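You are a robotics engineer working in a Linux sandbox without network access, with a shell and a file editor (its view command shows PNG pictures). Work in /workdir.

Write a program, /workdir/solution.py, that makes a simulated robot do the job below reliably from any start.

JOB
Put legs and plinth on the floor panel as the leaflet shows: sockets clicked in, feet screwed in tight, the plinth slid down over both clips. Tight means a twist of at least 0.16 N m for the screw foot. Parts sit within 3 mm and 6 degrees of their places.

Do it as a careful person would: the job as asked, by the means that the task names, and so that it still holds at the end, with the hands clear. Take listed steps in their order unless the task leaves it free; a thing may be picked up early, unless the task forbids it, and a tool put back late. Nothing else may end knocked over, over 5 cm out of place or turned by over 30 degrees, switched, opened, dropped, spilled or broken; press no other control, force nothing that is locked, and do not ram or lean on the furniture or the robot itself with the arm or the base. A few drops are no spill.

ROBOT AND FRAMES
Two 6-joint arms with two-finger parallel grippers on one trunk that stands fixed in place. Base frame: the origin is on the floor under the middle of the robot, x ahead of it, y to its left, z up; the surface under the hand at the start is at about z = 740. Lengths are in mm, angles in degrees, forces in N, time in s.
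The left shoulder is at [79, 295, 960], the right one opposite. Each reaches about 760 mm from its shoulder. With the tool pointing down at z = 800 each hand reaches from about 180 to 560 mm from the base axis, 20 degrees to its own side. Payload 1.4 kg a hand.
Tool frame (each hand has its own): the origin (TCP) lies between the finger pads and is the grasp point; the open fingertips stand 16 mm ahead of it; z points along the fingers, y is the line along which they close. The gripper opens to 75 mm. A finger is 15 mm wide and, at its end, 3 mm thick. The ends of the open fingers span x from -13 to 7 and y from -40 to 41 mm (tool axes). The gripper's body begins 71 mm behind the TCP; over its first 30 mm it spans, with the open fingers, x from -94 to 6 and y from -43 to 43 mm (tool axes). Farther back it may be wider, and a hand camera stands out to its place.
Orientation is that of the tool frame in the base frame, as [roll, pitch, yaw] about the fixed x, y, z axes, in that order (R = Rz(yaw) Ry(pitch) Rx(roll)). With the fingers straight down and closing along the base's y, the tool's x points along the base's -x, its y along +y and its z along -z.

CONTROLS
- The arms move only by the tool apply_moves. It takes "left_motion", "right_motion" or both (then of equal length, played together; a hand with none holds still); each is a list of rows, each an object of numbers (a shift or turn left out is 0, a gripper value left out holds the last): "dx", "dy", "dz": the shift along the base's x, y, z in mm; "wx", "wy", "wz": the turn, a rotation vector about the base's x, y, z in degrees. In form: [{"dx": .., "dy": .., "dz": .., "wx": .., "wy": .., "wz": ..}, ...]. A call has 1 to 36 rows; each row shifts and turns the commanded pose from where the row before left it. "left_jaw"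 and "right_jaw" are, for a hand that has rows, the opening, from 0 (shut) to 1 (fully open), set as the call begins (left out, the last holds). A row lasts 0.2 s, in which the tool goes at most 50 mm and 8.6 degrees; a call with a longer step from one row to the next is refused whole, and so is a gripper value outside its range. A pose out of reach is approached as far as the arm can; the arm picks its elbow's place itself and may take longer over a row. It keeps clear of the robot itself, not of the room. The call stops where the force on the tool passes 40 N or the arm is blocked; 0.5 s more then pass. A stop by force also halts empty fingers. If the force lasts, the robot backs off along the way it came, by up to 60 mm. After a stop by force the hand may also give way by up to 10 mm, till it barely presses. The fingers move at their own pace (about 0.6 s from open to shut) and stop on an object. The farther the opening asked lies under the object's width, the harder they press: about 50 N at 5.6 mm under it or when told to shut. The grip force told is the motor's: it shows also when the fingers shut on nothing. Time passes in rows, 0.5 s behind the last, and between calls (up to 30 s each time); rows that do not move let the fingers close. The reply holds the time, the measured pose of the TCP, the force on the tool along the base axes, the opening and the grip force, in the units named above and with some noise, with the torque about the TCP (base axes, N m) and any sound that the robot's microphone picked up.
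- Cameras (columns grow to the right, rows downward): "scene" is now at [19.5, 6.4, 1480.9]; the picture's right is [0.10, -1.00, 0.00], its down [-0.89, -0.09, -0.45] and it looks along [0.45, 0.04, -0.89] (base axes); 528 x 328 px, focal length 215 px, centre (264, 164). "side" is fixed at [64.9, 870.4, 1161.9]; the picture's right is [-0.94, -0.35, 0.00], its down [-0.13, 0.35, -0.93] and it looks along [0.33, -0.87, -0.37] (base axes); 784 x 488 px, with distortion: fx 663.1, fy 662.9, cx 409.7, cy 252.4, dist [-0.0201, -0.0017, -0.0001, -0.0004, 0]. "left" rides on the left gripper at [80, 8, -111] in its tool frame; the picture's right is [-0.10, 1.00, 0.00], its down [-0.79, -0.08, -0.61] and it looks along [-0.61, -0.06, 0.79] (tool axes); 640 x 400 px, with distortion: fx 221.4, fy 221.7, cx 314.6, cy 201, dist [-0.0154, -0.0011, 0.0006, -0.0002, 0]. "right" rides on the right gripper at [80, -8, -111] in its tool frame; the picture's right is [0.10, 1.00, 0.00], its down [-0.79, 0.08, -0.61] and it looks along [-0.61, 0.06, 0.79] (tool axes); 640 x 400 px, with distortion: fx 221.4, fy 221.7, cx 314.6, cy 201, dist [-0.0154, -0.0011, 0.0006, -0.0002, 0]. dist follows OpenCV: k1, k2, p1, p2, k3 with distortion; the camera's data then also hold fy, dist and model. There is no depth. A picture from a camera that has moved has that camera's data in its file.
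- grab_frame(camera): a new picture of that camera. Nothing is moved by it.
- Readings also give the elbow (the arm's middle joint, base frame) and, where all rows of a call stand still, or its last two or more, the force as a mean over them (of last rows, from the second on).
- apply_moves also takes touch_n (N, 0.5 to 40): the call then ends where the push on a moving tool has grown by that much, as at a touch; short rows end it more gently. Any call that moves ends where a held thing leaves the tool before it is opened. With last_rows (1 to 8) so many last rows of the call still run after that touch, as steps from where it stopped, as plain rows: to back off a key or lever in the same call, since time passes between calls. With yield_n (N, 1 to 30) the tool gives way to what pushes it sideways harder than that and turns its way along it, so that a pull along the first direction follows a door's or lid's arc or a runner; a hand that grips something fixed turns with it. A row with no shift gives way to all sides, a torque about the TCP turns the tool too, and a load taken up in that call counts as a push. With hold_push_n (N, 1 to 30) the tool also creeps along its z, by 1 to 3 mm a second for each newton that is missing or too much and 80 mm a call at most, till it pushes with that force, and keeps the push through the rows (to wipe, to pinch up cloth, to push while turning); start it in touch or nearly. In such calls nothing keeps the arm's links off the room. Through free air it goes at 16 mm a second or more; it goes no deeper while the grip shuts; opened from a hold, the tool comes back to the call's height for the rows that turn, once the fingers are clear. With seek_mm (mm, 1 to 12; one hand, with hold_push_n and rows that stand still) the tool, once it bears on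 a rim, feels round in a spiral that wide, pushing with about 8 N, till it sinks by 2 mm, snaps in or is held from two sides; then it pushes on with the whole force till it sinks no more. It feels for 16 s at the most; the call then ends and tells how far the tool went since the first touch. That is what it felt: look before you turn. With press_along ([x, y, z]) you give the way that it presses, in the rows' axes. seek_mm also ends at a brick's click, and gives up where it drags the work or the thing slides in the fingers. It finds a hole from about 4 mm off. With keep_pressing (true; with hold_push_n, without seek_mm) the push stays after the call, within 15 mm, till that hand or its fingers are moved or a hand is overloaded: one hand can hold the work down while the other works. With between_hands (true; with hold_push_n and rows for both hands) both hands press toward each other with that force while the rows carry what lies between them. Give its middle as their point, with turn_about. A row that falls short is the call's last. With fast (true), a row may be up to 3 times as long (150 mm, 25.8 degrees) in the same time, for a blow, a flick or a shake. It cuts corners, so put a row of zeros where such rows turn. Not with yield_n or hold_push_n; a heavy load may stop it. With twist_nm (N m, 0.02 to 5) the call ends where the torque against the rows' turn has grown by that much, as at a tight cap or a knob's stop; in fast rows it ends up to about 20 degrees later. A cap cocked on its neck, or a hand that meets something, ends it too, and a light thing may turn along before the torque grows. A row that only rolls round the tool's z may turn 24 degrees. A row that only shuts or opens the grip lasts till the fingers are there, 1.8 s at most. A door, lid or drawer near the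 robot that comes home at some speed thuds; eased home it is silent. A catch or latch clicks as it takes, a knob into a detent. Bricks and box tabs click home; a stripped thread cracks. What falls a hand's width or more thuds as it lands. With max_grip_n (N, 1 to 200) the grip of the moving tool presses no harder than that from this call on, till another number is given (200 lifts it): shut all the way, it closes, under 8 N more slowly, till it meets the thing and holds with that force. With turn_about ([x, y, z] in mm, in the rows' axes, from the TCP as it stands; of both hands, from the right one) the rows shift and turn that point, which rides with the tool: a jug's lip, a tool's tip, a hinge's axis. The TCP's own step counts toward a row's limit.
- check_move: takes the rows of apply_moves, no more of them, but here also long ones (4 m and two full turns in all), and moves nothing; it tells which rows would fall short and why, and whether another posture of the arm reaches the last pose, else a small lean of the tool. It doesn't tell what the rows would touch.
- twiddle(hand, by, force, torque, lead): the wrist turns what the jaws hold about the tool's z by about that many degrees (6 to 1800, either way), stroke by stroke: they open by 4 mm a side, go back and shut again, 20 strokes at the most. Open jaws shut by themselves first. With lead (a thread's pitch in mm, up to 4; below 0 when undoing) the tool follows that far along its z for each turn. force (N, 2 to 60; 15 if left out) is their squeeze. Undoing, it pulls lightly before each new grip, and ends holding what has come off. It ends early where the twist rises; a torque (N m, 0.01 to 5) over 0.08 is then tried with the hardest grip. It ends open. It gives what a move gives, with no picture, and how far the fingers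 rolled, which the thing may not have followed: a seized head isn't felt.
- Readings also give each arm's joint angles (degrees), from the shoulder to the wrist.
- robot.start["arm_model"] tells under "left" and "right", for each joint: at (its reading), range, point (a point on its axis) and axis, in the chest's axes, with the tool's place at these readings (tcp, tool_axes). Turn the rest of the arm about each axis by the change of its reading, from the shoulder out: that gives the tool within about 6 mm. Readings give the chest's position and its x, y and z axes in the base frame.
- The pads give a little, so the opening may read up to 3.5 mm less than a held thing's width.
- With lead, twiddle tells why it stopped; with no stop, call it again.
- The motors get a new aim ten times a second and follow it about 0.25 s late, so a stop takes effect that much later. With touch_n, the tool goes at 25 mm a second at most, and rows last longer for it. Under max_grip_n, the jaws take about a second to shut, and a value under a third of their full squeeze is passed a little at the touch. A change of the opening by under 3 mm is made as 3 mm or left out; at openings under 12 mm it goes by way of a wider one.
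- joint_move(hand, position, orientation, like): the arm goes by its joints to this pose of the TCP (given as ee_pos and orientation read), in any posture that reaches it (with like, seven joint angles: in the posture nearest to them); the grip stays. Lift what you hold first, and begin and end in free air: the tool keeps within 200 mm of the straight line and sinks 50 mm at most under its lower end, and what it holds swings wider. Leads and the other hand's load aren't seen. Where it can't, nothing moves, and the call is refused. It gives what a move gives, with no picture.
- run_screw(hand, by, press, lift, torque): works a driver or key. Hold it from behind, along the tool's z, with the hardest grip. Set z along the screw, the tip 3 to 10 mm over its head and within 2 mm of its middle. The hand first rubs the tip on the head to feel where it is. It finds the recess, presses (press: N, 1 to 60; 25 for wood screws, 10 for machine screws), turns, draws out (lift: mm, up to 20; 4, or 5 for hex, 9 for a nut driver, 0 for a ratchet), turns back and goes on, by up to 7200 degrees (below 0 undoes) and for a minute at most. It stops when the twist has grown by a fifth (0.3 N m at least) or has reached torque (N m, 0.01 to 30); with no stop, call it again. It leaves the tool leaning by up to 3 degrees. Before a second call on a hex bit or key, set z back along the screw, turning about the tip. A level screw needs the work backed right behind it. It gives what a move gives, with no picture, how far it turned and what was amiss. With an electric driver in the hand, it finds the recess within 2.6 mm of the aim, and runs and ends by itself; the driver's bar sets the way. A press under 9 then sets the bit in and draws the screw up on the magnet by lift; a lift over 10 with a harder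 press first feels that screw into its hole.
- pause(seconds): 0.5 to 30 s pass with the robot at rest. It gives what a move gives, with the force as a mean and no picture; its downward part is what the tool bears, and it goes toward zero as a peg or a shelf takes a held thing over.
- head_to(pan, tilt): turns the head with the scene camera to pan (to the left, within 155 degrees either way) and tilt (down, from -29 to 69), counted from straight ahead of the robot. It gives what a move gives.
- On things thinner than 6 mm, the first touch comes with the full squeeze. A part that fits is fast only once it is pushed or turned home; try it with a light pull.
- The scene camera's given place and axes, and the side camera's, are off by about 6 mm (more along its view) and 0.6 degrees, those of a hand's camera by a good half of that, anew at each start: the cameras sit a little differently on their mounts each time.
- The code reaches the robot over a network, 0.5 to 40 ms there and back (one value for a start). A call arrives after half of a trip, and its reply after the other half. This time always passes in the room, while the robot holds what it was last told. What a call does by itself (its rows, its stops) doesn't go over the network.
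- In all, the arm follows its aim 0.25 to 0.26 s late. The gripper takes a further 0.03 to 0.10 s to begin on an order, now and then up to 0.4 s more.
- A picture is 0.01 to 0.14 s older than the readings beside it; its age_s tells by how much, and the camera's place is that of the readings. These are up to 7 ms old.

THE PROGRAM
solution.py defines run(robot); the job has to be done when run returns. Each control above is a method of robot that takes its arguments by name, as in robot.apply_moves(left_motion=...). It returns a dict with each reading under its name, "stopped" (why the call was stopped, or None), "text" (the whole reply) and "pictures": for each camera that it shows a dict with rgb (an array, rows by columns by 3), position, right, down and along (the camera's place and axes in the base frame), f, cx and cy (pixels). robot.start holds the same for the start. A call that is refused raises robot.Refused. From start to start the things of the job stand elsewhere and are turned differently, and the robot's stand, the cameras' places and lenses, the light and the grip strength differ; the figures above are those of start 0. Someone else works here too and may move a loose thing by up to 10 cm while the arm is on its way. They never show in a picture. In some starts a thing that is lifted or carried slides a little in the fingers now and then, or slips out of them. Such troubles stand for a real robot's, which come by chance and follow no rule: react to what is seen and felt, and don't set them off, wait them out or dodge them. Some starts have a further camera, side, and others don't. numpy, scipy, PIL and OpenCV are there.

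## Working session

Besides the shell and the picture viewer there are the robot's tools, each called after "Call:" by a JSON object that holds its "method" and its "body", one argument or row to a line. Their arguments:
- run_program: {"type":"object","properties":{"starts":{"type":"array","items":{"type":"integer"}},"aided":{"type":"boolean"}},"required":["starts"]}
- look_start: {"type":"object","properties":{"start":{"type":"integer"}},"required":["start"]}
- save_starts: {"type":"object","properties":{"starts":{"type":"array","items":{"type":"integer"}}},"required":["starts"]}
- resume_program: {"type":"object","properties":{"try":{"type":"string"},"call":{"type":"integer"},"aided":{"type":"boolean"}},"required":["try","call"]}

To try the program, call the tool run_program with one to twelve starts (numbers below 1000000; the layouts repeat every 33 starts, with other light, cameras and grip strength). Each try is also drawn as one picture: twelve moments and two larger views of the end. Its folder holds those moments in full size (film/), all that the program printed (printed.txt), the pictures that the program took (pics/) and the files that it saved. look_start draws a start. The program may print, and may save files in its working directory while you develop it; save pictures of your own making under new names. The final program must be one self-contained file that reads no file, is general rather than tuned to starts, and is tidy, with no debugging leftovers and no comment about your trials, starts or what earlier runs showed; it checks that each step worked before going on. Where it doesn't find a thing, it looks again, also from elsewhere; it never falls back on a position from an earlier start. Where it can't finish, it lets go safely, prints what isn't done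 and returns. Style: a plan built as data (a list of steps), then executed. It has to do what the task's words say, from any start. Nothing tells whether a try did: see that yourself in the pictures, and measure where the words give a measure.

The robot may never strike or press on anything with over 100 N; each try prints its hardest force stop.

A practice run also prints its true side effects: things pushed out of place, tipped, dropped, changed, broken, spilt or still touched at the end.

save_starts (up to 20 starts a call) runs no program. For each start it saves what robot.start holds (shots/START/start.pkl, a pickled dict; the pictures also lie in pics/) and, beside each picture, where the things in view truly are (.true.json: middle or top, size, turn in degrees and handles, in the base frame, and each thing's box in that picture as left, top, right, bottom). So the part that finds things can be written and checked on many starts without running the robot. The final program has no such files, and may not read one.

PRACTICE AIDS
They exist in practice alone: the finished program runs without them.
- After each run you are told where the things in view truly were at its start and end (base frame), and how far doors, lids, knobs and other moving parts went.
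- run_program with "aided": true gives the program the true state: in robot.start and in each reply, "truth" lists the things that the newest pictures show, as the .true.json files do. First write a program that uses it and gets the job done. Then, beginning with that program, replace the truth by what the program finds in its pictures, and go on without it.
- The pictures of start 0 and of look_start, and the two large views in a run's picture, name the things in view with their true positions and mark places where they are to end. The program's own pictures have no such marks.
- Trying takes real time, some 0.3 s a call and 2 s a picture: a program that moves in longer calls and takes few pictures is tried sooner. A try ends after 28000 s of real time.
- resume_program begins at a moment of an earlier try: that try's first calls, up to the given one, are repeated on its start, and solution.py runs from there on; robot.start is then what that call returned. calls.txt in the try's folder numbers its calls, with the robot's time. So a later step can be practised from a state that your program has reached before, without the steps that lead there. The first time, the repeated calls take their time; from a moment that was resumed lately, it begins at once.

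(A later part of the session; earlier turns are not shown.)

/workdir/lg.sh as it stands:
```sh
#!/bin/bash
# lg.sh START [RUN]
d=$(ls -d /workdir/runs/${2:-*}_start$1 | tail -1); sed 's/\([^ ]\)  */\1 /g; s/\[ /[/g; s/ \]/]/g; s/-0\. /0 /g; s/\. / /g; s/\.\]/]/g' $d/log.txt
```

```bash
cd /workdir; cat src/55_finding.py
```

```text
# ---------------------------------------------------------------- finding loose parts


def soft(value, width):
    return np.clip(0.5 + value / width, 0, 1)


def panel_white(views, panel):
    points = carry(panel, box(range(-120, 121, 20), range(-120, 121, 20), (0,)))
    values = [sample(v.image, v.project(points))[v.inside(v.project(points)) & ~v.hidden(points)] for v in views]
    return np.median(np.concatenate(values), axis=0)


def colour_maps(view):
    """How much each pixel has each kind's colour (0 to 255), and where the hand isn't in the way."""
    if not hasattr(view, "maps"):
        red, green, blue = np.moveaxis(np.log((view.image + 8) / (view.arm.white + 8)), 2, 0)
        blueness = cv2.GaussianBlur(blue - red, (0, 0), 1.0)
        neutral = soft(blueness + 0.17 - 0.06 * np.minimum(green + 0.8, 0), 0.12) * soft(0.3 - blueness, 0.15)
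        free = np.ones(green.shape, np.float32)
        shape, tool = view.covers[0]
        for solid in shape.solids:
            cv2.fillConvexPoly(free, cv2.convexHull(view.project(carry(tool, solid)).round().astype(np.int32)), 0)
        maps = {
            "dark": neutral * soft(-0.85 - green, 0.3),
            "grey": neutral * soft(3 * blueness.clip(0) - green - 0.33, 0.15) * (0.5 + 0.5 * soft(green + 1.2, 0.3)),
            "white": soft(0.16 - np.abs(blueness), 0.1) * soft(green + 0.45, 0.2),
            "blue": soft(blueness - 0.1, 0.12) * soft(-0.4 - green, 0.2),
            "orange": soft(red - green - 0.45, 0.15) * soft(-blueness - 0.7, 0.25),
            "free": cv2.erode(free, np.ones((7, 7), np.uint8), borderValue=0),
        }
        view.maps = {name: (255 * values).astype(np.uint8) for name, values in maps.items()}
    return view.maps


def colour_at(view, colour, points):
    """The colour's value at points, and the weight that each value deserves."""
    maps, pixels = colour_maps(view), view.project(points)
    return sample(maps[colour], pixels) / 255, sample(maps["free"], pixels) / 255 * view.inside(pixels)


def seek_panel(slots, panel, views):
    """The panel's pose, with the parts in these slots, after it has been moved by a hand's width or two."""
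    border, outward = PANEL_OUTLINE
    cues = [("white", border - 8 * outward, 1), ("white", border + 14 * outward, -1)]
    cues += [(slot.kind.colour, carry(slot.poses(pose())[0], (slot.kind.shape.points[::40] + slot.kind.middle) / 2), 0.2)
             for slot in slots]

    def score(places):
        return sum(weight * np.multiply(*colour_at(view, colour, carry(places, points))).mean(1)
                   for view in views for colour, points, weight in cues)

    rough = scatter_search(score, panel, doubt((55, 55, 0.1, 0.1, 0.1, 25)), 1500, 5, 1)[0]
    return see_panel(panel_with(slots), rough, views, [])


def colour_peaks(colour, views, leaflet):
    """Spots over the table that have the colour from all sides, the strongest first."""
    axes = np.arange(180, leaflet[0, 3] + 20, 7), np.arange(-640, 660, 7), np.arange(TABLE_Z + 7, 850, 14)
    points = np.stack(np.meshgrid(*axes, indexing="ij"), -1)
    total, weight = np.zeros(points.shape[:3]), np.full(points.shape[:3], 0.15)
    for view in views:
        value, free = colour_at(view, colour, points)
        sight = points - view.camera[:3, 3]
        free *= (300 / np.linalg.norm(sight, axis=-1)) ** 2
        misled = view.hidden((points + 3 * sight)[value > 0.2], [(LEAFLET, leaflet), (BASE_PLATE, pose())])
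        free[value > 0.2] *= np.where(misled, 0.1, 1)
        total, weight = total + value * free, weight + free
    filled = ndimage.gaussian_filter((total / weight) ** 3, (1.3, 1.3, 0.5))
    column = filled.max(2)
    peaks = np.argwhere((column == ndimage.maximum_filter(column, 7)) & (column > 0.1))
    peaks = sorted(map(tuple, peaks), key=lambda peak: -column[peak])
    return [points[peak][filled[peak].argmax()] for peak in peaks]


def best_views(kind, views, point, others=()):
    """The nearest views that show what lies about a point."""
    reach, count = (90, 9) if kind is PLINTHS else (18, 5)
    around = point + prism(reach, -8, 8, 5)
    merits = [np.mean(colour_at(view, "free", around)[1] * ~view.hidden(around, others)) ** 1.5
              / np.linalg.norm(view.camera[:3, 3] - point) for view in views]
    return [views[k] for k in np.argsort(merits)[::-1][:count] if merits[k] > 0]


def contour_score(kind, places, views, band):
    """For many poses: how well the kind's colour lies just inside the outline and not outside."""
    shape = kind.shape
    points, first, second = (a[::3] for a in (shape.points, shape.first, shape.second))
    total, weight = np.zeros(len(places)), np.full(len(places), 3.0)
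    for view in views:
        eyes = carry(inverse(places), [view.camera[:3, 3]])[:, 0]
        facing = [eyes @ normals.T > (points * normals).sum(1) for normals in (first, second)]
        which, edge = np.nonzero(facing[0] ^ facing[1])
        outward = unit(np.cross(points[edge] - eyes[which], shape.tangents[::3][edge]))
        outward *= band * np.sign((outward * (first + second)[edge]).sum(1))[:, None]
        pairs = carry(places[which], np.stack([points[edge] - 0.7 * outward, points[edge] + outward], 1))
        values, free = colour_at(view, kind.colour, pairs)
        free = free.min(1) * shape.lengths[::3][edge]
        total += np.bincount(which, free * (values[:, 0] - 0.6 * values[:, 1]), len(places))
        weight += np.bincount(which, 0.8 * free + 0.2 * shape.lengths[::3][edge], len(places))
    return total / weight


def end_evidence(place, views):
    """Above zero if the plinth's blue ends where this pose has its ends."""
    marks = carry(place, box((-151, -143, 143, 151), (0, BOARD), range(10, 91, 10))).reshape(4, 2, -1, 3)
    total, weight = 0.0, 4.0
    for view in views:
        blue, free = (values.min(1) for values in colour_at(view, "blue", marks))
        free = np.minimum(free[[0, 3]], free[[1, 2]])
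        total, weight = total + (free * (blue[[1, 2]] - blue[[0, 3]])).sum(), weight + free.sum()
    return total / weight


def colour_evidence(kind, views, place):
    if kind is PLINTHS:
        return 0.25 * (contour_score(kind, place[None], views, 5)[0] + end_evidence(place, views))
    return 0.35 * contour_score(kind, place[None], views, 2.5)[0]


def locate_part(kind, guess, views, covariance, others, tries):
    return locate(kind.shape, guess, views, covariance, others, tries, functools.partial(colour_evidence, kind, views))


def lowest(kind, places):
    return carry(places, kind.shape.corners)[..., 2].min(-1)


def resting_poses(kind, spot, count):
    """Random poses in which a part of the kind could rest about a spot."""
    random = np.random.default_rng(0)
    shares, least, greatest = np.array(kind.rests, float).T
    rest = random.choice(len(shares), count, p=shares / shares.sum())
    spin = random.choice((0, 180), count) if kind is PLINTHS else random.uniform(0, 360, count)
    angles = np.c_[random.uniform(0, 360, count), random.uniform(least[rest], greatest[rest]), spin]
    places = np.tile(np.eye(4), (count, 1, 1))
    places[:, :3, :3] = Rotation.from_euler("ZXZ", angles, True).as_matrix()
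    reach = np.ptp(kind.shape.corners, axis=0) / 5
    places[:, :3, 3] = spot - places[:, :3, :3] @ kind.middle
    places[:, :3, 3] += (places[:, :3, :3] @ random.normal(0, reach, (count, 3))[..., None])[..., 0]
    places[:, 2, 3] += random.choice((TABLE_Z, TRAY_Z, TRAY_Z, PANEL_Z), count) - lowest(kind, places)
    return places


def rail_evidence(place, views, others):
    """Above zero if the plinth's dark rails show where this pose has them, below if blue board does."""
    marks = box((-115, -95, 95, 115), (-7,), (27, 36, 45))
    rails = np.stack([carry(place, marks + (shift, 0, 0)) for shift in (-5, 0, 5)])
    total, weight = 0.0, 2.0
    for view in views:
        frontal = unit(view.camera[:3, 3] - rails[1]) @ -place[:3, 1]
        (board, free), (dark, _) = colour_at(view, "blue", rails), colour_at(view, "dark", rails)
        beside = np.multiply(*colour_at(view, "blue", carry(place, marks * (0.62, 0, 1))))
        trust = np.maximum(frontal - 0.15, 0) * free * beside * ~view.hidden(rails[1], others)
        rail = dark * (1 - board)
        total, weight = total + (trust * (0.75 * rail - 0.25 * board)).sum(1), weight + (trust * (rail + board)).sum(1)
    return np.max(total / weight)


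def tab_evidence(place, views, others):
    """Above zero if a clip's tab shows where this pose has it, below if something else does."""
    tab = np.r_[box((-8, -4, 0, 4, 8), (TAB_END - 1.5,), (3, 7, 11)), box((-1.5, 1.5), (25, 28, 31), (7,))]
    total = 0.0
    for view in views:
        points = carry(place, tab)
        value, free = colour_at(view, "orange", points)
        eye = carry(inverse(place), view.camera[:3, 3])
        apart = ~CLIP_RING.hides(2 * tab - eye, eye, 1.5) & ~view.hidden(points, others)
        total += (free * apart) @ (value - 0.4)
    return total / len(tab) / math.sqrt(len(views))


def bore_evidence(place, views, others):
    """Above zero if a tube's dark bore shows where this pose has it, below if its closed end does."""
    bore, rim = carry(place, ring(6, TUBE_LENGTH, 6)), carry(place, ring(14.4, TUBE_LENGTH, 12))
    total, weight = 0.0, 0.3
    for view in views:
        frontal = unit(view.camera[:3, 3] - bore.mean(0)) @ place[:3, 2]
        if frontal > 0.35 and view.inside(view.project(rim)).all() and not view.hidden(bore, others).any():
            inner, outer = (np.median(sample(view.image, view.project(points))[:, 1]) + 8 for points in (bore, rim))
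            total, weight = total + frontal * min(math.log(outer / inner) - 0.4, 0.4), weight + frontal
    return total / weight


def turned_alikes(kind, place, views, others):
    """Poses that differ from this one by a turn about the part's axis, which its outline hardly shows."""
    yaws = {SOCKETS: (45, 90, 135), TUBES: (-20, 20)}.get(kind, ())
    if kind is CLIPS:
        evidence = np.array([tab_evidence(place @ yawed(yaw), views, others) for yaw in range(0, 360, 8)])
        peaks = np.flatnonzero(evidence == ndimage.maximum_filter1d(evidence, 5, mode="wrap"))
        yaws = 8 * peaks[np.argsort(-evidence[peaks])[:3]]
    return [place @ yawed(yaw) for yaw in yaws]


def flipped_alikes(kind, place):
    """Poses in which a part is the other way round, and fills about the same room."""
    flips = {TUBES: [((0, 0, (TUBE_LENGTH + end) / 2), (180, 0, 0)) for end in (0, HEX_LENGTH)],
             FEET: [((0, 0, FOOT_HEIGHT - DISC / 2), (180, 0, 0))],
             PLINTHS: [((0, BOARD / 2, 50), flip) for flip in 180 * np.eye(3)]}.get(kind, ())
    return [place @ pose(centre, flip) @ inverse(pose(centre)) for centre, flip in flips]


def look_alikes(kind, place, views, others):
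    return flipped_alikes(kind, place) + turned_alikes(kind, place, views, others)


def way_round(place, views, others):
    """A plinth's pose, flipped if its rails clearly show that it is the other way round."""
    places = [place, *flipped_alikes(PLINTHS, place)]
    return max(places, key=lambda other: rail_evidence(other, views, others) + 0.12 * (other is place)
               + 0.02 * (other[:3, 2] @ place[:3, 2]))


def likeliest(kind, fits, views, others, favour=0.0):
    """The best of some fits of look-alikes, with a favour to the first."""
    usual = max(30, *(fit.seen for fit in fits))

    def merit(fit):
        value = fit.evidence(usual) + colour_evidence(kind, views, fit.place) + favour * (fit is fits[0])
        if kind is TUBES:
            value += 0.4 * bore_evidence(fit.place, views, others)
        if kind is PLINTHS:
            outward = np.sign(fit.place[1, 3]) * fit.place[1, 2]  # the way that it is likely to have fallen
            value += rail_evidence(fit.place, views, others) - 0.1 * (fit.place[2, 2] < -0.5) + 0.03 * outward
        return value + (0.5 * tab_evidence(fit.place, views, others) if kind is CLIPS else 0)

    return max(fits, key=merit)


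def fit_near(kind, spot, views, others):
    """The best fit of a part of the kind about a spot, and its merit by edges and colour."""
    views = best_views(kind, views, spot, others)
    size = np.ptp(kind.shape.corners, axis=0).max()
    random = np.random.default_rng(0)
    places = resting_poses(kind, spot, 1200)
    for level, keep in enumerate((40, 20, 10, 6)):
        scores = contour_score(kind, places, views, size / 12 * 0.75 ** level + 1)
        scores -= np.clip(np.abs(lowest(kind, places) - TRAY_Z) - 11, 0, None) / 40
        places = places[np.argsort(-scores)[:keep]]
        if scores.max() < 0.2:
            return places[0], 0.0
        if keep > 6:
            steps = random.normal(0, np.repeat([size / 16 + 1, 700 / size], 3) * 0.55 ** level, (400, 6))
            centred = places[np.arange(400) % keep] @ pose(kind.middle)
            places = np.r_[places, nudged(centred, steps) @ pose(-kind.middle)]

    def merit(fit):
        return fit.support + contour_score(kind, fit.place[None], views, 3)[0] + 0.12 * (kind is PLINTHS)

    def fitted(starts, reaches):
        return [fit_edges(kind.shape, start, views, (8, 12), reaches, others) for start in starts]

    best = max(fitted(places, (5, 4, 3, 3)), key=merit)
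    if kind is PLINTHS:
        best = max(fitted([best.place @ pose((x, 0, 0)) for x in range(-48, 49, 8)], (4, 3, 2)), key=merit)
    best = likeliest(kind, fitted([best.place, *look_alikes(kind, best.place, views, others)], (4, 3, 3)), views, others)
    best, = fitted([best.place], (3, 2, 2))
    return best.place, merit(best)


def overlap(kind, place, obstacles):
    """The share of a part's edges that would lie inside other things."""
    points = carry(place, kind.shape.points[::4])
    return np.mean(gaps(points[:, None], obstacles) < 0.5)


def find_parts(wanted, views, panel, leaflet, known):
    """(merit, part) for loose parts apart from the known things, at most so many of each kind as wanted says."""
    known = [(LEAFLET, leaflet), *known]
    found, sure, lacking = [], list(known), dict(wanted)
    for colour in ("dark", "blue", "orange", "grey"):
        kinds = [kind for kind in wanted if kind.colour == colour]
        spots = colour_peaks(colour, views, leaflet) if kinds else ()
        unexplained = (spot for spot in spots if gaps(spot[None, None], sure)[0] > 3)
        for spot in itertools.islice(unexplained, 2 * sum(wanted[kind] for kind in kinds) + 4):
            fits = [(kind, *fit_near(kind, spot, views, [(PANEL, panel), *sure])) for kind in kinds]
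            found += [(merit, Part(kind, place)) for kind, place, merit in fits]
            kind, place, merit = max(fits, key=lambda fit: fit[2])
            if merit > 1.05:
                sure.append((kind.shape, place))
                lacking[kind] -= 1
            if all(lacking[kind] <= 0 for kind in kinds):
                break
    chosen = []
    for merit, part in sorted(found, key=lambda entry: -entry[0]):
        taken = [*known, *((other.kind.shape, other.place) for _, other in chosen)]
        needed = sum(other.kind is part.kind for _, other in chosen) < wanted[part.kind]
        if merit > 0.45 and needed and overlap(part.kind, part.place, taken) < 0.1:
            chosen.append((merit, part))
    return chosen
```

```bash
cd /workdir; cat src/30_vision.py; cat dbg.py; cat harness.py
```

```text
# ---------------------------------------------------------------- vision

VIEW_SLACK = 1.0  # px by which pictures from different postures are likely to disagree
CHANCE_SUPPORT = 0.25


def sample(image, pixels):
    """Bilinear values of an image at an array of pixel places."""
    flat = pixels.reshape(-1, 2).astype(np.float32)
    count = len(flat)
    flat = np.resize(flat, (count // 1024 + 1, 1024, 2))
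    values = cv2.remap(image, flat, None, cv2.INTER_LINEAR, borderMode=cv2.BORDER_REPLICATE)
    return values.reshape(-1, *image.shape[2:])[:count].reshape(*pixels.shape[:-1], *image.shape[2:])


class View:
    """One picture with its camera, and the things that stand in the way of its view."""

    def __init__(self, picture):
        self.image = cv2.GaussianBlur(picture["rgb"].astype(np.float32), (0, 0), 0.6)
        self.focal = np.array([picture["f"], picture.get("fy", picture["f"])])
        self.centre = np.array([picture["cx"], picture["cy"]])
        self.radial = np.array(picture.get("dist", (0, 0)))[:2]
        self.skew = np.array(picture.get("dist", (0, 0, 0, 0)))[2:4]
        left, _, right = np.linalg.svd(np.array([picture[k] for k in ("right", "down", "along")]).T)
        self.stated = pose(picture["position"], left @ right)
        self.camera = self.stated
        self.covers = []

    def project(self, points):
        local = (points - self.camera[:3, 3]) @ self.camera[:3, :3]
        flat = np.clip(local[..., :2] / np.maximum(local[..., 2:], 1.0), -3, 3)
        square = (flat ** 2).sum(-1, keepdims=True)
        bent = flat * (1 + self.radial[0] * square + self.radial[1] * square ** 2)
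        bent += 2 * flat * (flat @ self.skew[::-1])[..., None] + square * self.skew[::-1]
        return bent * self.focal + self.centre

    def inside(self, pixels, border=3):
        size = np.array(self.image.shape[1::-1])
        return ((pixels > border) & (pixels < size - 1 - border)).all(-1)

    def hidden(self, points, others=()):
        hidden = np.zeros(len(points), bool)
        for shape, place in [*self.covers, *others]:
            back = inverse(place)
            hidden |= shape.hides(carry(back, points), carry(back, self.camera[:3, 3]), 1.0)
        return hidden

    def open_edges(self, shape, place, others=()):
        """Indices of the shape's edge points that this picture should show."""
        chosen = shape.edges_from(carry(inverse(place), self.camera[:3, 3]))
        points = carry(place, shape.points[chosen])
        shown = self.inside(self.project(points))
        return chosen[shown][~self.hidden(points[shown], others)]

    def match_edges(self, shape, place, chosen, reach, shift):
        """For edge points, drawn with a shift (px): the offset to the picture's nearest edge, its strength (0 to 1),
        how the offset changes with a step of the pose and with the shift, and the points' weights."""
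        points = carry(place, shape.points[chosen])
        pixels = self.project(points)
        along = self.project(points + shape.tangents[chosen] @ place[:3, :3].T) - pixels
        weights = np.minimum(1, np.linalg.norm(along, axis=1) * shape.lengths[chosen] / 3)
        along = unit(along)
        across = along[:, ::-1] * (1, -1)
        offsets = np.arange(-reach - 1, reach + 1.1, 0.5)
        grid = (pixels + shift)[:, None] + offsets[:, None] * across[:, None]
        profile = sum(sample(self.image, grid + s * along[:, None]) for s in (-1.5, 0, 1.5)) / 3
        slope = np.linalg.norm(profile[:, 2:] - profile[:, :-2], axis=2)
        level = np.minimum(profile[:, 2:-2].mean(2), 110)
        slope, left, right, offsets = slope[:, 1:-1], slope[:, :-2], slope[:, 2:], offsets[2:-2]
        strength = slope ** 2 / (slope ** 2 + (3 + 0.06 * level) ** 2)
        strength *= (slope >= left) & (slope > right)
        best = (np.arange(len(points)), (strength * np.exp(-0.7 * (offsets / reach) ** 2)).argmax(1))
        bend = np.maximum(2 * slope[best] - left[best] - right[best], 1e-3)
        found = offsets[best[1]] + np.clip(0.25 * (right[best] - left[best]) / bend, -0.25, 0.25)
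        push = np.stack([((self.project(points + axis) - pixels) * across).sum(1) for axis in np.eye(3)], 1)
        jacobian = np.c_[push, np.radians(np.cross(points - place[:3, 3], push))]
        return found, strength[best], jacobian, across, weights


@dataclass
class Fit:
    """support: the share of the edges in view that are matched; seen: how many these are."""

    place: np.ndarray
    support: float
    information: np.ndarray
    seen: float

    def evidence(self, usual):
        """The support, where edges that are hidden, of the usual amount, count as chance matches."""
        return CHANCE_SUPPORT + (self.support - CHANCE_SUPPORT) * min(self.seen / usual, 1.3)


def doubt(slack, frame=np.eye(4), lever=(0, 0, 0)):
    """Covariance of a pose that is off by so many mm and degrees (two numbers or six) in a frame's axes.

    lever: from the point that it turns about to its origin."""
    axes = np.kron(np.eye(2), frame[:3, :3])
    axes[:3, 3:] = np.radians(np.cross(frame[:3, :3].T, lever)).T
    return axes * np.repeat(slack, 6 // len(slack)) ** 2.0 @ axes.T


def fit_edges(shape, start, views, slack=(10, 10), reaches=(6, 5, 4, 3, 2, 2), others=(), anchor=None, edges=None):
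    """Move a shape till its edges lie on those in the pictures.

    slack: how far it is likely to lie from anchor or start (see doubt), or a covariance."""
    anchor = start if anchor is None else anchor
    prior = np.eye(6 + 2 * len(views)) / (VIEW_SLACK if len(views) > 1 else 0.01) ** 2
    prior[:6, :6] = np.linalg.inv(slack if np.ndim(slack) == 2 else doubt(slack))
    place, shifts = start, np.zeros((len(views), 2))
    for index, reach in enumerate(reaches):
        if index % 3 == 0:
            shown = edges or [view.open_edges(shape, place, others) for view in views]
        matches = [view.match_edges(shape, place, some, reach, shift)
                   for view, some, shift in zip(views, shown, shifts) if len(some)]
        if not matches:
            return Fit(start, 0.0, np.zeros((6, 6)), 0.0)
        found, strength, jacobian, across, weights = (np.concatenate(m) for m in zip(*matches))
        owners = np.repeat(np.eye(len(views)), [len(some) for some in shown], axis=0)
        jacobian = np.c_[jacobian, (owners[..., None] * across[:, None]).reshape(len(found), -1)]
        step, pull = np.zeros(len(prior)), prior @ np.r_[step_to(place, anchor), -shifts.ravel()]
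        for scale in (0.5, 0.3, 0.2):
            miss = (found - jacobian @ step) / (scale * reach)
            trust = weights * strength / (1 + miss ** 2) ** 1.5
            information = jacobian.T * trust @ jacobian
            step = np.linalg.solve(information + prior, jacobian.T @ (trust * found) + pull)
        place, shifts = nudged(place, step[:6]), shifts + step[6:].reshape(-1, 2)
    support = weights @ (strength * np.exp(-((found - jacobian @ step) / 0.8) ** 2)) / weights.sum()
    return Fit(place, support, information[:6, :6], weights.sum())


def locate(shape, guess, views, covariance, others=(), tries=30, liking=lambda place: 0):
    """The best of many fits that start from all about a guess. liking: what else speaks for a pose."""
    weight = np.linalg.inv(covariance)
    edges = [view.open_edges(shape, guess, others) for view in views]
    steps = np.random.default_rng(0).multivariate_normal(np.zeros(6), covariance, tries)
    fits = [fit_edges(shape, start, views, covariance, (5, 4, 3, 2), anchor=guess, edges=edges)
            for start in [guess, *nudged(guess, steps)]]
    usual = max(fits[0].seen, 30)

    def merit(fit):
        step = step_to(guess, fit.place)
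        return fit.evidence(usual) - 0.004 * step @ weight @ step + liking(fit.place)

    fits = sorted(fits, key=merit)[-3:]
    return max((fit_edges(shape, f.place, views, covariance, (3, 2, 2, 2), others, guess) for f in fits), key=merit)


def scatter_search(score, start, covariance, count=400, rounds=4, keep=5):
    """Poses about start that score best, by ever narrower random draws about the best so far."""
    random = np.random.default_rng(0)
    steps = np.zeros((1, 6))
    for level in range(rounds):
        draws = random.multivariate_normal(np.zeros(6), covariance * 0.25 ** level, count)
        steps = np.r_[steps, steps[np.arange(count) % len(steps)] + draws]
        steps = steps[np.argsort(-score(nudged(start, steps)))[:max(keep, count // 12 // 2 ** level)]]
    return nudged(start, steps[:keep])
import sys,os,glob,pickle,json
sys.path.insert(0,'/workdir')
import dev
from dev import *
import types
sys.modules.setdefault('solution',S)
class U(pickle.Unpickler):
    def persistent_load(s,n): return None if n=='robot' else getattr(S,n)
    def find_class(s,m,n): return getattr(S,n) if hasattr(S,n) and not m.startswith('numpy') else super().find_class(m,n)
def rundir(start,run='*'): return sorted(glob.glob(f'/workdir/runs/{run}_start{start}'))[-1].split('/')[-1]
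def bench_at(run,n):
    cps=sorted(int(f.split('cp')[-1][:-4]) for f in glob.glob(f'/workdir/runs/{run}/cp*.pkl'))
    c=[k for k in cps if k<=n][-1]; return U(open(f'/workdir/runs/{run}/cp{c}.pkl','rb')).load()
def views(run,bench,lo=0,hi=10**9):
    st=pickle.load(open(f'/workdir/runs/{run}/views.pkl','rb')); N=[n for n,c in piclist(run) if c in('left','right')]
    N=N[len(N)-len(st['views']):]; V={}
    for (h,n,q,o),k in zip(st['views'],N):
        if lo<=n<=hi:
            v=View(picture(run,k,h)); v.joints,v.opening,v.arm,v.n,v.k=q,o,bench.arms[h=='right'],n,k; V[n]=v.arm.place_camera(v)
    return V
def full(v,items,others=(),scale=1.5,gamma=.7):
    im=(255*(v.image[...,::-1]/255)**gamma).clip(0,255).astype(np.uint8); im=cv2.resize(im,None,fx=scale,fy=scale,interpolation=cv2.INTER_CUBIC)
    for s,T in items:
        for p in v.project(carry(T,s.points[v.open_edges(s,T,[o for o in others if o[1] is not T])])): cv2.circle(im,tuple(np.round((p+.5)*scale-.5).astype(int)),1,(0,0,255),-1)
    return np.ascontiguousarray(im[::-1,::-1])
import os, pickle, threading, time, traceback, sys, io
np.set_printoptions(precision=1, suppress=True, linewidth=200)
def watchdog(sec):
    t = threading.Timer(sec, lambda: os._exit(3)); t.daemon = True; t.start()
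LOGF = []
def log(*a):
    if not LOGF: LOGF.append(open('log.txt', 'w'))
    print(*a, file=LOGF[0], flush=True)
class Spy:
    """counts calls; keeps truth"""
    def __init__(s, r): s.r = r; s.start = r.start; s.Refused = r.Refused; s.n = 0; s.pic = 0; s.t = 0; s.truth = list(r.start.get('truth') or []); s.calls = open('trace.txt', 'w')
    def __getattr__(s, k):
        f = getattr(s.r, k)
        def g(**a):
            try: d = f(**a)
            except s.Refused as e: s.n += 1; log('REFUSED', k, e); raise
            s.n += 1; s.t = d.get('time', s.t)
            if d.get('truth'): s.truth = d['truth']
            h = 'left' if 'left_motion' in a else 'right'
            if k == 'apply_moves':
                print(s.n, s.t, h[0], len(a[h + '_motion']), {x: round(y, 2) for x, y in a.items() if 'motion' not in x} or '', d[h + '_ee_pos'], 'F', d[h + '_force'], 'T', d[h + '_torque'], 'o', d[h + '_opening'], d.get('heard') or '', d['stopped'] or '', file=s.calls, flush=True)
            if d.get('stopped') or d.get('heard'): log(f'   !! #{s.n}', d.get('stopped'), d.get('heard'))
            if 'out of reach' in d.get('text', ''): log(f'   !! #{s.n}', [l for l in d['text'].split('\n') if 'reach' in l][0][:300])
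            return d
        return g
G = globals(); SPY = []; DEPTH = [0]; VIEWS = []
NAMED = ['SOCKETS', 'TUBES', 'CLIPS', 'FEET', 'PLINTHS', 'BUMP']
CLASSES = ['Bench', 'Arm', 'Build', 'Part', 'Slot', 'Hold']
class P(pickle.Pickler):
    def persistent_id(s, o):
        if isinstance(o, Spy): return 'robot'
        if isinstance(o, (Kind, Shape)): return [n for n in NAMED if G[n] is o][0]
        if isinstance(o, type) and o.__name__ in CLASSES: return o.__name__
class U(pickle.Unpickler):
    def persistent_load(s, n): return SPY[0] if n == 'robot' else G[n]
def checkpoint(bench):
    for a in bench.arms: a.reply = {k: v for k, v in a.reply.items() if k != 'pictures'}
    P(open(f'cp{SPY[0].n}.pkl', 'wb')).dump(bench)
def brief(x):
    if isinstance(x, np.ndarray) and x.shape == (4, 4): return f'<{x[:3, 3].round(1)} y{heading(x[:, 0]):.0f} t{tilt_of(x):.0f}>'
    if isinstance(x, Part): return f'{x.kind.name}{brief(x.place)}'
    if isinstance(x, (Slot, Arm)): return x.name
    if isinstance(x, Move):
        if x.scoop: return f'Scoop({x.cost:.1f} {x.arm.name} swing {x.scoop.swing} edge {x.scoop.edge.round()} {turn_of(x.scoop.grasp @ DOWN).round()})'
        return f'Move({x.cost:.1f} {x.arm.name} w{x.width:.0f} at goal {turn_of(x.goal @ x.grasp @ DOWN).round()} {brief(x.goal)} {"last" if x.last else "rest"})'
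    if isinstance(x, Fit): return f'Fit({x.support:.2f} n{x.seen:.0f})'
    if isinstance(x, Stroke): return f'Stroke({x.arm.name} {x.pitch} {x.first} {x.last})'
    if isinstance(x, (tuple, list)): return ' '.join(map(brief, x[:3])) if len(x) < 4 else ''
    if isinstance(x, (bool, np.bool_)) or x is None: return str(x)
    if isinstance(x, (float, int)): return f'{x:.1f}'
    return ''
def truth_near(kind, place):
    c = [t for t in SPY[0].truth if t['name'].endswith(kind.name)]
    if not c: return ''
    m = carry(place, kind.middle); t = min(c, key=lambda t: np.linalg.norm(np.array(t['centre']) - m))
    return f'TRUE d{(m - t["centre"]).round()} y{t["yaw"]:.0f} t{t["tilt"]}'
def trace(owner, name, post=None, pre=False):
    f = owner[name] if isinstance(owner, dict) else getattr(owner, name)
    def g(*a, **k):
        ind = ' ' * DEPTH[0]; t = time.time()
        if pre: log(f'{ind}{name}(', *filter(None, map(brief, a)), f') #{SPY[0].n}'); DEPTH[0] += 1
        try: r = f(*a, **k)
        finally: DEPTH[0] -= pre
        if post: log(f'{ind}{name} #{SPY[0].n}', post(r, *a), *([f'({time.time() - t:.0f}s)'] if time.time() - t > 6 else []))
        return r
    if isinstance(owner, dict): owner[name] = g
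    else: setattr(owner, name, g)
FITS = []
_locate = locate
def locate(shape, guess, *a, **k):
    f = _locate(shape, guess, *a, **k); FITS.append((shape, f, step_to(guess, f.place))); return f
def fits():
    s = ' '.join(f'{"" if sh in [k.shape for k in KINDS] else "P"}{f.support:.2f}/{f.seen:.0f}{d.round().astype(int)}'.replace('  ', ' ').replace('[ ', '[') for sh, f, d in FITS[-4:]); FITS.clear(); return s
_look = Arm.look
def look(arm):
    v = _look(arm); VIEWS.append((arm.name, SPY[0].n, v.joints, v.opening)); return v
Arm.look = look
def state(h, seat): return f'e{step_to(seat, h.place).round(1)} F{h.arm.force}'
for n in ('put_in', 'hang_plinth', 'tighten', 'draw_panel_near', 'put_aside', 'free_hands', 'set_down', 'scoop_up', 'shove'): trace(G, n, pre=True)
trace(G, 'choose_part', lambda r, *a: brief(r[:2]))
trace(G, 'choose_stroke', lambda r, *a: brief(r))
trace(G, 'take', lambda h, b, p, m: f'o{h.arm.opening} e{step_to(p.place @ m.grasp, h.arm.tool).round(1)} tool {turn_of(h.arm.tool @ DOWN).round()}')
trace(G, 'plan_scoop', lambda r, *a: brief(r))
trace(G, 'lift_off', lambda r, h, *a: fits() + ' ' + truth_near(h.part.kind, h.place))
trace(G, 'work_down', lambda r, h, seat, *a: f'{r} ' + state(h, seat))
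trace(G, 'click_in', lambda r, h, slot, seat: f'{r}')
trace(Hold, 'stir', lambda r, h, place, f, sw: f'{np.linalg.norm(sw[0]):.0f} ' + state(h, place))
trace(Hold, 'sight', lambda seat, h, *a: fits() + ' ' + state(h, seat))
trace(Stroke, 'spin', lambda r, s, foot, sink: f'o{s.arm.opening} F{s.arm.force} T{s.arm.torque[2]:.2f}')
trace(Stroke, 'pull', lambda r, s, foot: f'{r} yaw {s.yaw:.0f} F{s.arm.force} T{s.arm.torque[2]:.2f}')
trace(Bench, 'confirm', lambda r, b, p, *a: f'{r} {brief(p)} {fits()} ' + truth_near(p.kind, p.place))
trace(Bench, 'sits', lambda r, b, s, v, panel, l: f'{r} {s.name} {fits()} ' + truth_near(s.kind, s.nearest(panel, s.part.place)))
trace(Bench, 'plan_move', lambda r, b, p, *a: brief(r))
trace(Bench, 'calibrate', lambda r, b: brief(b.panel))
trace(Bench, 'survey', lambda r, b: f'panel {brief(b.panel)} missing {[(k.name, n) for k, n in b.missing().items()]}' + ''.join('\n      ' + brief(p) for p in b.loose))
_Step = Step
def Step(name, done, do):
    def do2():
        log(f'== {name} #{SPY[0].n} t={SPY[0].t} real={time.time() - T0:.0f}'); checkpoint(BENCH[0])
        if any(name.startswith(s) for s in STOP_AT) or time.time() - T0 > LIMIT or BENCH[0].setbacks >= MAXSET: raise KeyboardInterrupt
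        try: do()
        except Setback as e: log('SETBACK', e); raise
        except Exception: log('CRASH', traceback.format_exc()); raise
    return _Step(name, done, do2)
_Bench = Bench; BENCH = []; T0 = time.time(); RESUME = None; STOP_AT = (); LIMIT = 4200; MAXSET = 8
_run = run
def run(robot):
    watchdog(9000); SPY.append(Spy(robot)); spy = SPY[0]
    def make(_):
        if RESUME:
            G['Bench'] = _Bench; BENCH.append(U(open(f'/workdir/runs/{RESUME[0]}/cp{RESUME[1]}.pkl', 'rb')).load()); spy.n = RESUME[1]
        else: G['Bench'] = _Bench; BENCH.append(_Bench(spy))
        return BENCH[0]
    G['Bench'] = make
    try: _run(spy)
    except KeyboardInterrupt: pass
    except Exception: log(traceback.format_exc()); print('CRASH', traceback.format_exc()[-300:])
    log(f'END #{spy.n} t={spy.t} real={time.time() - T0:.0f}')
    pickle.dump(dict(views=VIEWS, errors=[a.build.errors for a in BENCH[0].arms], mounts=[a.build.stated_mount for a in BENCH[0].arms], white=[a.white for a in BENCH[0].arms]), open('views.pkl', 'wb'))
```

```bash
cd /workdir; cat lq.sh; grep -n "== \|SETBACK" runs/057_start39/log.txt | tail -30; awk '/#6[5-9][0-9]|#7[0-9][0-9]/' runs/057_start39/log.txt | cut -c1-230 | tail -50
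```

```text
#!/bin/bash
# lq.sh START RUN FROMCALL TOCALL : compact log without survey confirms
./lg.sh $1 $2 | python3 -c "
import sys,re
a,b=int(sys.argv[1]),int(sys.argv[2]); n=0; sv=False
for l in sys.stdin:
    m=re.search(r'#(\d+)',l)
    if m: n=int(m.group(1))
    if l.startswith('=='): sv='find the panel' in l
    if a<=n<=b and not re.match(r' [a-z]+<',l) and not (sv and l.startswith('confirm') and 'True' in l[:20]) and not (l.startswith('sits') and 'True' in l[:18]):
        l=re.sub(r'( P?\d\.\d\d/\d+\[[^\]]*\])+',lambda m:' '+' '.join(x.split('[')[0] for x in m.group(0).replace('] ',']|').strip().split('|')[:4]),l.rstrip())
        print(l[:190])
" $3 $4
347:== find the panel and the parts #576 t=1192.3 real=1930
369:== put in clip 2 #628 t=1285.7 real=2045
384:== put in the plinth #656 t=1358.7 real=2157
424:SETBACK the plinth didn't slide down over the clips
425:== find the panel and the parts #741 t=1531.5 real=2832
430:SETBACK the plinth didn't stay where it was set down
431:== find the panel and the parts #756 t=1554.2 real=2891
459:== put in clip 1 #795 t=1636.1 real=3009
469:== put in clip 2 #809 t=1695.3 real=3087
479:== put in the plinth #825 t=1729.4 real=3142
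484:SETBACK no way was found to bring a plinth to its place
485:== find the panel and the parts #825 t=1729.4 real=3143
502:== put in the plinth #864 t=1807.7 real=3229
507:SETBACK no way was found to bring a plinth to its place
508:== find the panel and the parts #864 t=1807.7 real=3229
525:== put in the plinth #902 t=1896.6 real=3317
530:SETBACK no way was found to bring a plinth to its place
531:== find the panel and the parts #902 t=1896.6 real=3317
548:== put in the plinth #940 t=1985.9 real=3401
553:SETBACK no way was found to bring a plinth to its place
554:== find the panel and the parts #940 t=1985.9 real=3401
571:== put in the plinth #978 t=2078.6 real=3479
576:SETBACK no way was found to bring a plinth to its place
577:== find the panel and the parts #978 t=2078.6 real=3479
594:== put in the plinth #1016 t=2167.3 real=3563
599:SETBACK no way was found to bring a plinth to its place
600:== find the panel and the parts #1016 t=2167.3 real=3564
625:== put in clip 1 #1054 t=2256.3 real=3665
636:SETBACK clip 1 doesn't sit as it should
637:== put in clip 1 #1069 t=2316.3 real=3727
 stir #705 8 e[ 2.5 11.5  9.   1.4 -0.9  0.1] F[2.9 1.2 3.4] (15s)
 stir #706 8 e[ 4.8 13.9 -6.3  0.6 -1.5  1.1] F[4.9 3.9 2.5] (14s)
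 work_down #706 True e[ 4.8 13.9 -7.3  0.6 -1.5  1.1] F[4.9 3.9 2.5] (99s)
 sight #709 0.63/173[2 5 7 -2 8 -3] 0.28/140[0 4 -1 0 -1 -1] 0.26/136[5 4 7 0 -1 0] P0.63/682[0 0 1 0 0 0] e[ 0.9  6.8  3.1 -1.9  8.1 -2.2] F[-1.1 -0.7 -3.1]
 sight #712 0.63/165[0 -5 0 0 0 -1] 0.62/162[0 6 0 0 0 0] 0.53/149[0 1 0 0 0 0] P0.63/681[0 0 1 0 0 0] e[ 0.7  5.4  2.4 -1.6  8.5 -2.3] F[ 1.7  0.5 -2. ]
 sight #715 0.61/148[0 -5 0 0 0 -1] 0.60/148[-1 5 0 0 0 0] 0.49/157[-1 0 0 0 0 0] P0.64/682[0 0 1 0 0 0] e[ 1.5  0.7 -0.8 -0.4  9.2 -2.8] F[ 0.4  0.7 -1.9] (9s)
 sight #718 0.63/143[0 -5 0 0 0 -1] 0.54/150[1 1 0 0 0 0] 0.48/149[0 0 0 0 0 0] P0.63/682[0 0 1 0 0 0] e[ 2.5 -0.  -1.3 -0.4  9.4 -2.8] F[ 1.3  0.2 -2.9]
 stir #720 5 e[-1.1  1.6 -0.9 -0.2  0.   0.1] F[ 0.1 -0.1 -3.8] (22s)
 sight #723 0.51/176[0 -6 0 0 0 0] 0.51/176[0 6 0 0 -1 1] 0.51/176[0 12 0 0 -1 1] P0.61/721[0 0 1 0 0 0] e[ 9.9 -0.9 55.2 -0.6  0.2  1.6] F[-1.4 -0.4 -4.1]
 sight #727 0.54/146[0 -6 0 0 0 0] 0.55/146[0 6 0 0 0 0] 0.38/139[1 1 0 0 0 0] P0.62/721[0 0 1 0 0 0] e[14.   0.1 26.4 -0.1 -0.3 -0.1] F[-0.2  0.7 -2.9]
 stir #734 5 e[-11.3   3.8  11.    1.4   2.3  -0.1] F[2.8 0.7 1.9] (17s)
 stir #735 5 e[-11.4   3.7  12.    1.3   2.2  -0.1] F[1.5 0.8 3.4] (17s)
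 stir #736 8 e[-11.8   5.6  11.8   1.4   2.   -0.1] F[3.5 1.3 4.1] (21s)
 stir #737 8 e[-11.1  10.   12.1   1.6   1.9  -0.1] F[4.5 2.6 5.1] (25s)
 stir #738 8 e[-9.2 16.7 11.7  2.   1.   0.6] F[1.7 1.2 5. ] (25s)
 stir #739 5 e[-9.4 18.4 11.3  2.6  1.1  0.8] F[-0.2  0.1  7.1] (26s)
 work_down #739 False e[-9.4 18.4 10.3  2.6  1.1  0.8] F[-0.2  0.1  7.1] (162s)
 stir #740 5 e[ 0.7  2.   5.7  0.3 -0.4 -0.1] F[ 1.3  0.5 -2.6] (12s)
== find the panel and the parts #741 t=1531.5 real=2832
free_hands( ) #741
 plan_move #745 Move(1.7 right w16 at goal [ 22. -36.  89.] <[403.9  -4.9 758. ] y-92 t0> last)
 set_down( <[403.9  -4.9 758. ] y-92 t0> ) #745
  confirm #756 False plinth<[404.8  -5.6 759.6] y-93 t0> 0.14/39[0 -1 1 -1 0 0] 0.30/103[0 -1 -1 0 0 0] 0.31/104[0 3 3 2 0 0] TRUE d[21. -4. 33.] y87 t75
== find the panel and the parts #756 t=1554.2 real=2891
free_hands( ) #756
confirm #795 True foot<[ 491.6 -235.7  748.3] y68 t1> P0.70/954[-1 1 0 0 0 0] 0.76/371[0 1 0 0 0 0] 0.44/577[1 -1 0 1 1 -1] TRUE d[-5. -4. -2.] y-90 t0
confirm #795 True foot<[ 403.3 -234.8  747.7] y56 t2> 0.77/343[-1 1 0 1 1 0] 0.46/549[0 0 0 0 0 0] TRUE d[-6. -3. -2.] y-90 t0
confirm #795 True foot<[ 402.6 -322.3  748. ] y21 t2> 0.72/263[-1 1 -1 1 1 0] 0.45/403[0 0 0 0 0 0] TRUE d[-7. -4. -2.] y-90 t0
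confirm #795 True foot<[ 490.8 -322.8  748.7] y68 t2> 0.72/361[1 2 -1 2 0 -1] 0.45/556[0 0 0 0 0 -1] TRUE d[-6. -4. -1.] y-90 t0
confirm #795 False plinth<[404.8  -5.6 759.6] y-93 t0> 0.14/2143[-1 3 0 0 -1 0] 0.18/1506[-1 -2 1 0 0 0] TRUE d[21. -4. 33.] y87 t75
sits #795 False clip 2 0.40/242[1 0 2 0 0 -4] 0.63/289[-3 1 -1 1 0 3] 0.46/359[-2 1 -1 0 0 0] 0.46/357[-2 1 -1 0 0 -7] TRUE d[-2.  1.  0.] y40 t0
sits #795 False clip 1 0.55/276[-1 0 0 0 0 1] 0.57/248[0 0 0 0 0 0] 0.61/329[0 0 1 -1 0 6] 0.47/342[0 0 0 0 0 -1] TRUE d[2. 2. 0.] y25 t0
sits #795 True tube 4 0.38/305[1 3 0 0 0 -1] 0.46/330[-1 1 1 -1 -1 0] 0.75/265[0 1 0 0 0 0] 0.75/264[0 1 0 0 0 0] TRUE d[-4. -2. -1.] y-152 t1
sits #795 True tube 3 0.37/374[1 0 2 0 1 2] 0.41/404[0 1 1 0 0 0] 0.72/328[0 0 0 0 0 0] 0.73/328[0 0 0 0 0 0] TRUE d[-1. -3. -1.] y-152 t1
sits #795 True tube 2 0.38/316[-1 1 -1 -3 1 1] 0.44/327[0 0 1 0 0 0] 0.62/248[-1 0 0 0 0 0] 0.63/247[-1 0 0 0 1 0] TRUE d[-5. -4.  0.] y-152 t0
sits #795 True tube 1 0.39/324[-1 1 -1 -2 0 2] 0.41/315[0 0 1 0 0 2] 0.58/255[0 0 0 0 0 0] 0.58/254[0 0 0 0 0 0] TRUE d[-4. -3.  0.] y-32 t0
confirm #795 True foot<[ 491.7 -235.7  748.3] y68 t1> 0.76/371[0 0 0 0 0 0] 0.44/577[1 -1 0 1 1 -1] TRUE d[-5. -4. -2.] y-90 t0
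confirm #795 True foot<[ 403.1 -234.7  747.7] y56 t3> 0.78/342[0 0 0 0 0 0] 0.46/549[0 0 0 -1 0 0] TRUE d[-6. -3. -2.] y-90 t0
confirm #795 True foot<[ 402.5 -322.2  747.9] y21 t2> 0.72/264[0 0 0 0 0 0] 0.45/403[0 0 0 0 0 0] TRUE d[-7. -4. -2.] y-90 t0
confirm #795 True foot<[ 490.9 -322.6  748.6] y67 t2> 0.73/360[0 0 0 0 0 -1] 0.45/555[0 0 0 0 0 0] TRUE d[-6. -4. -1.] y-90 t0
confirm #795 True plinth<[430.   -7.5 761.3] y-93 t75> 0.79/1294[0 1 0 0 0 0] 0.79/1295[0 0 0 0 0 0] TRUE d[-4. -3.  1.] y87 t75
confirm #795 True clip<[ 492.4 -113.2  783.6] y-141 t2> 0.38/313[0 -1 -1 -1 1 -7] 0.55/244[0 1 0 2 0 7] 0.49/230[0 0 0 0 0 -8] 0.33/308[0 1 0 1 0 0] TRUE d[-4. -4. -1.] y40 t0
confirm #795 True clip<[501.3  96.  782.7] y-157 t3> 0.37/313[0 -1 1 0 2 -1] 0.37/313[0 -1 1 0 2 -1] 0.56/215[0 0 -2 -2 0 9] 0.43/188[0 0 -1 -3 -1 -4] TRUE d[-2. -5. -1.] y25 t0
survey #795 panel <[416.9  -4.8 758. ] y-92 t0> missing []
== put in clip 1 #795 t=1636.1 real=3009
put_in( clip 1 ) #795
 plan_move #795 Move(20.0 left w42 at goal [-16. -53. -30.] <[501.4  96.6 784. ] y-92 t0> last)
 plan_move #795 Move(20.0 left w42 at goal [-16. -53. -30.] <[501.4  96.6 784. ] y-92 t0> last)
 choose_part #795 clip<[501.3  96.  782.7] y-157 t3> Move(20.0 left w42 at goal [-16. -53. -30.] <[501.4  96.6 784. ] y-92 t0> last)
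 confirm #797 True clip<[500.8  94.7 783.6] y-157 t1> 0.56/70[0 -1 0 3 -1 0] 0.56/50[0 0 0 -1 0 -3] 0.61/45[0 0 0 0 -1 0] 0.57/53[0 0 0 0 -1 7] TRUE d[-3. -7. -1.] y25 t0
```

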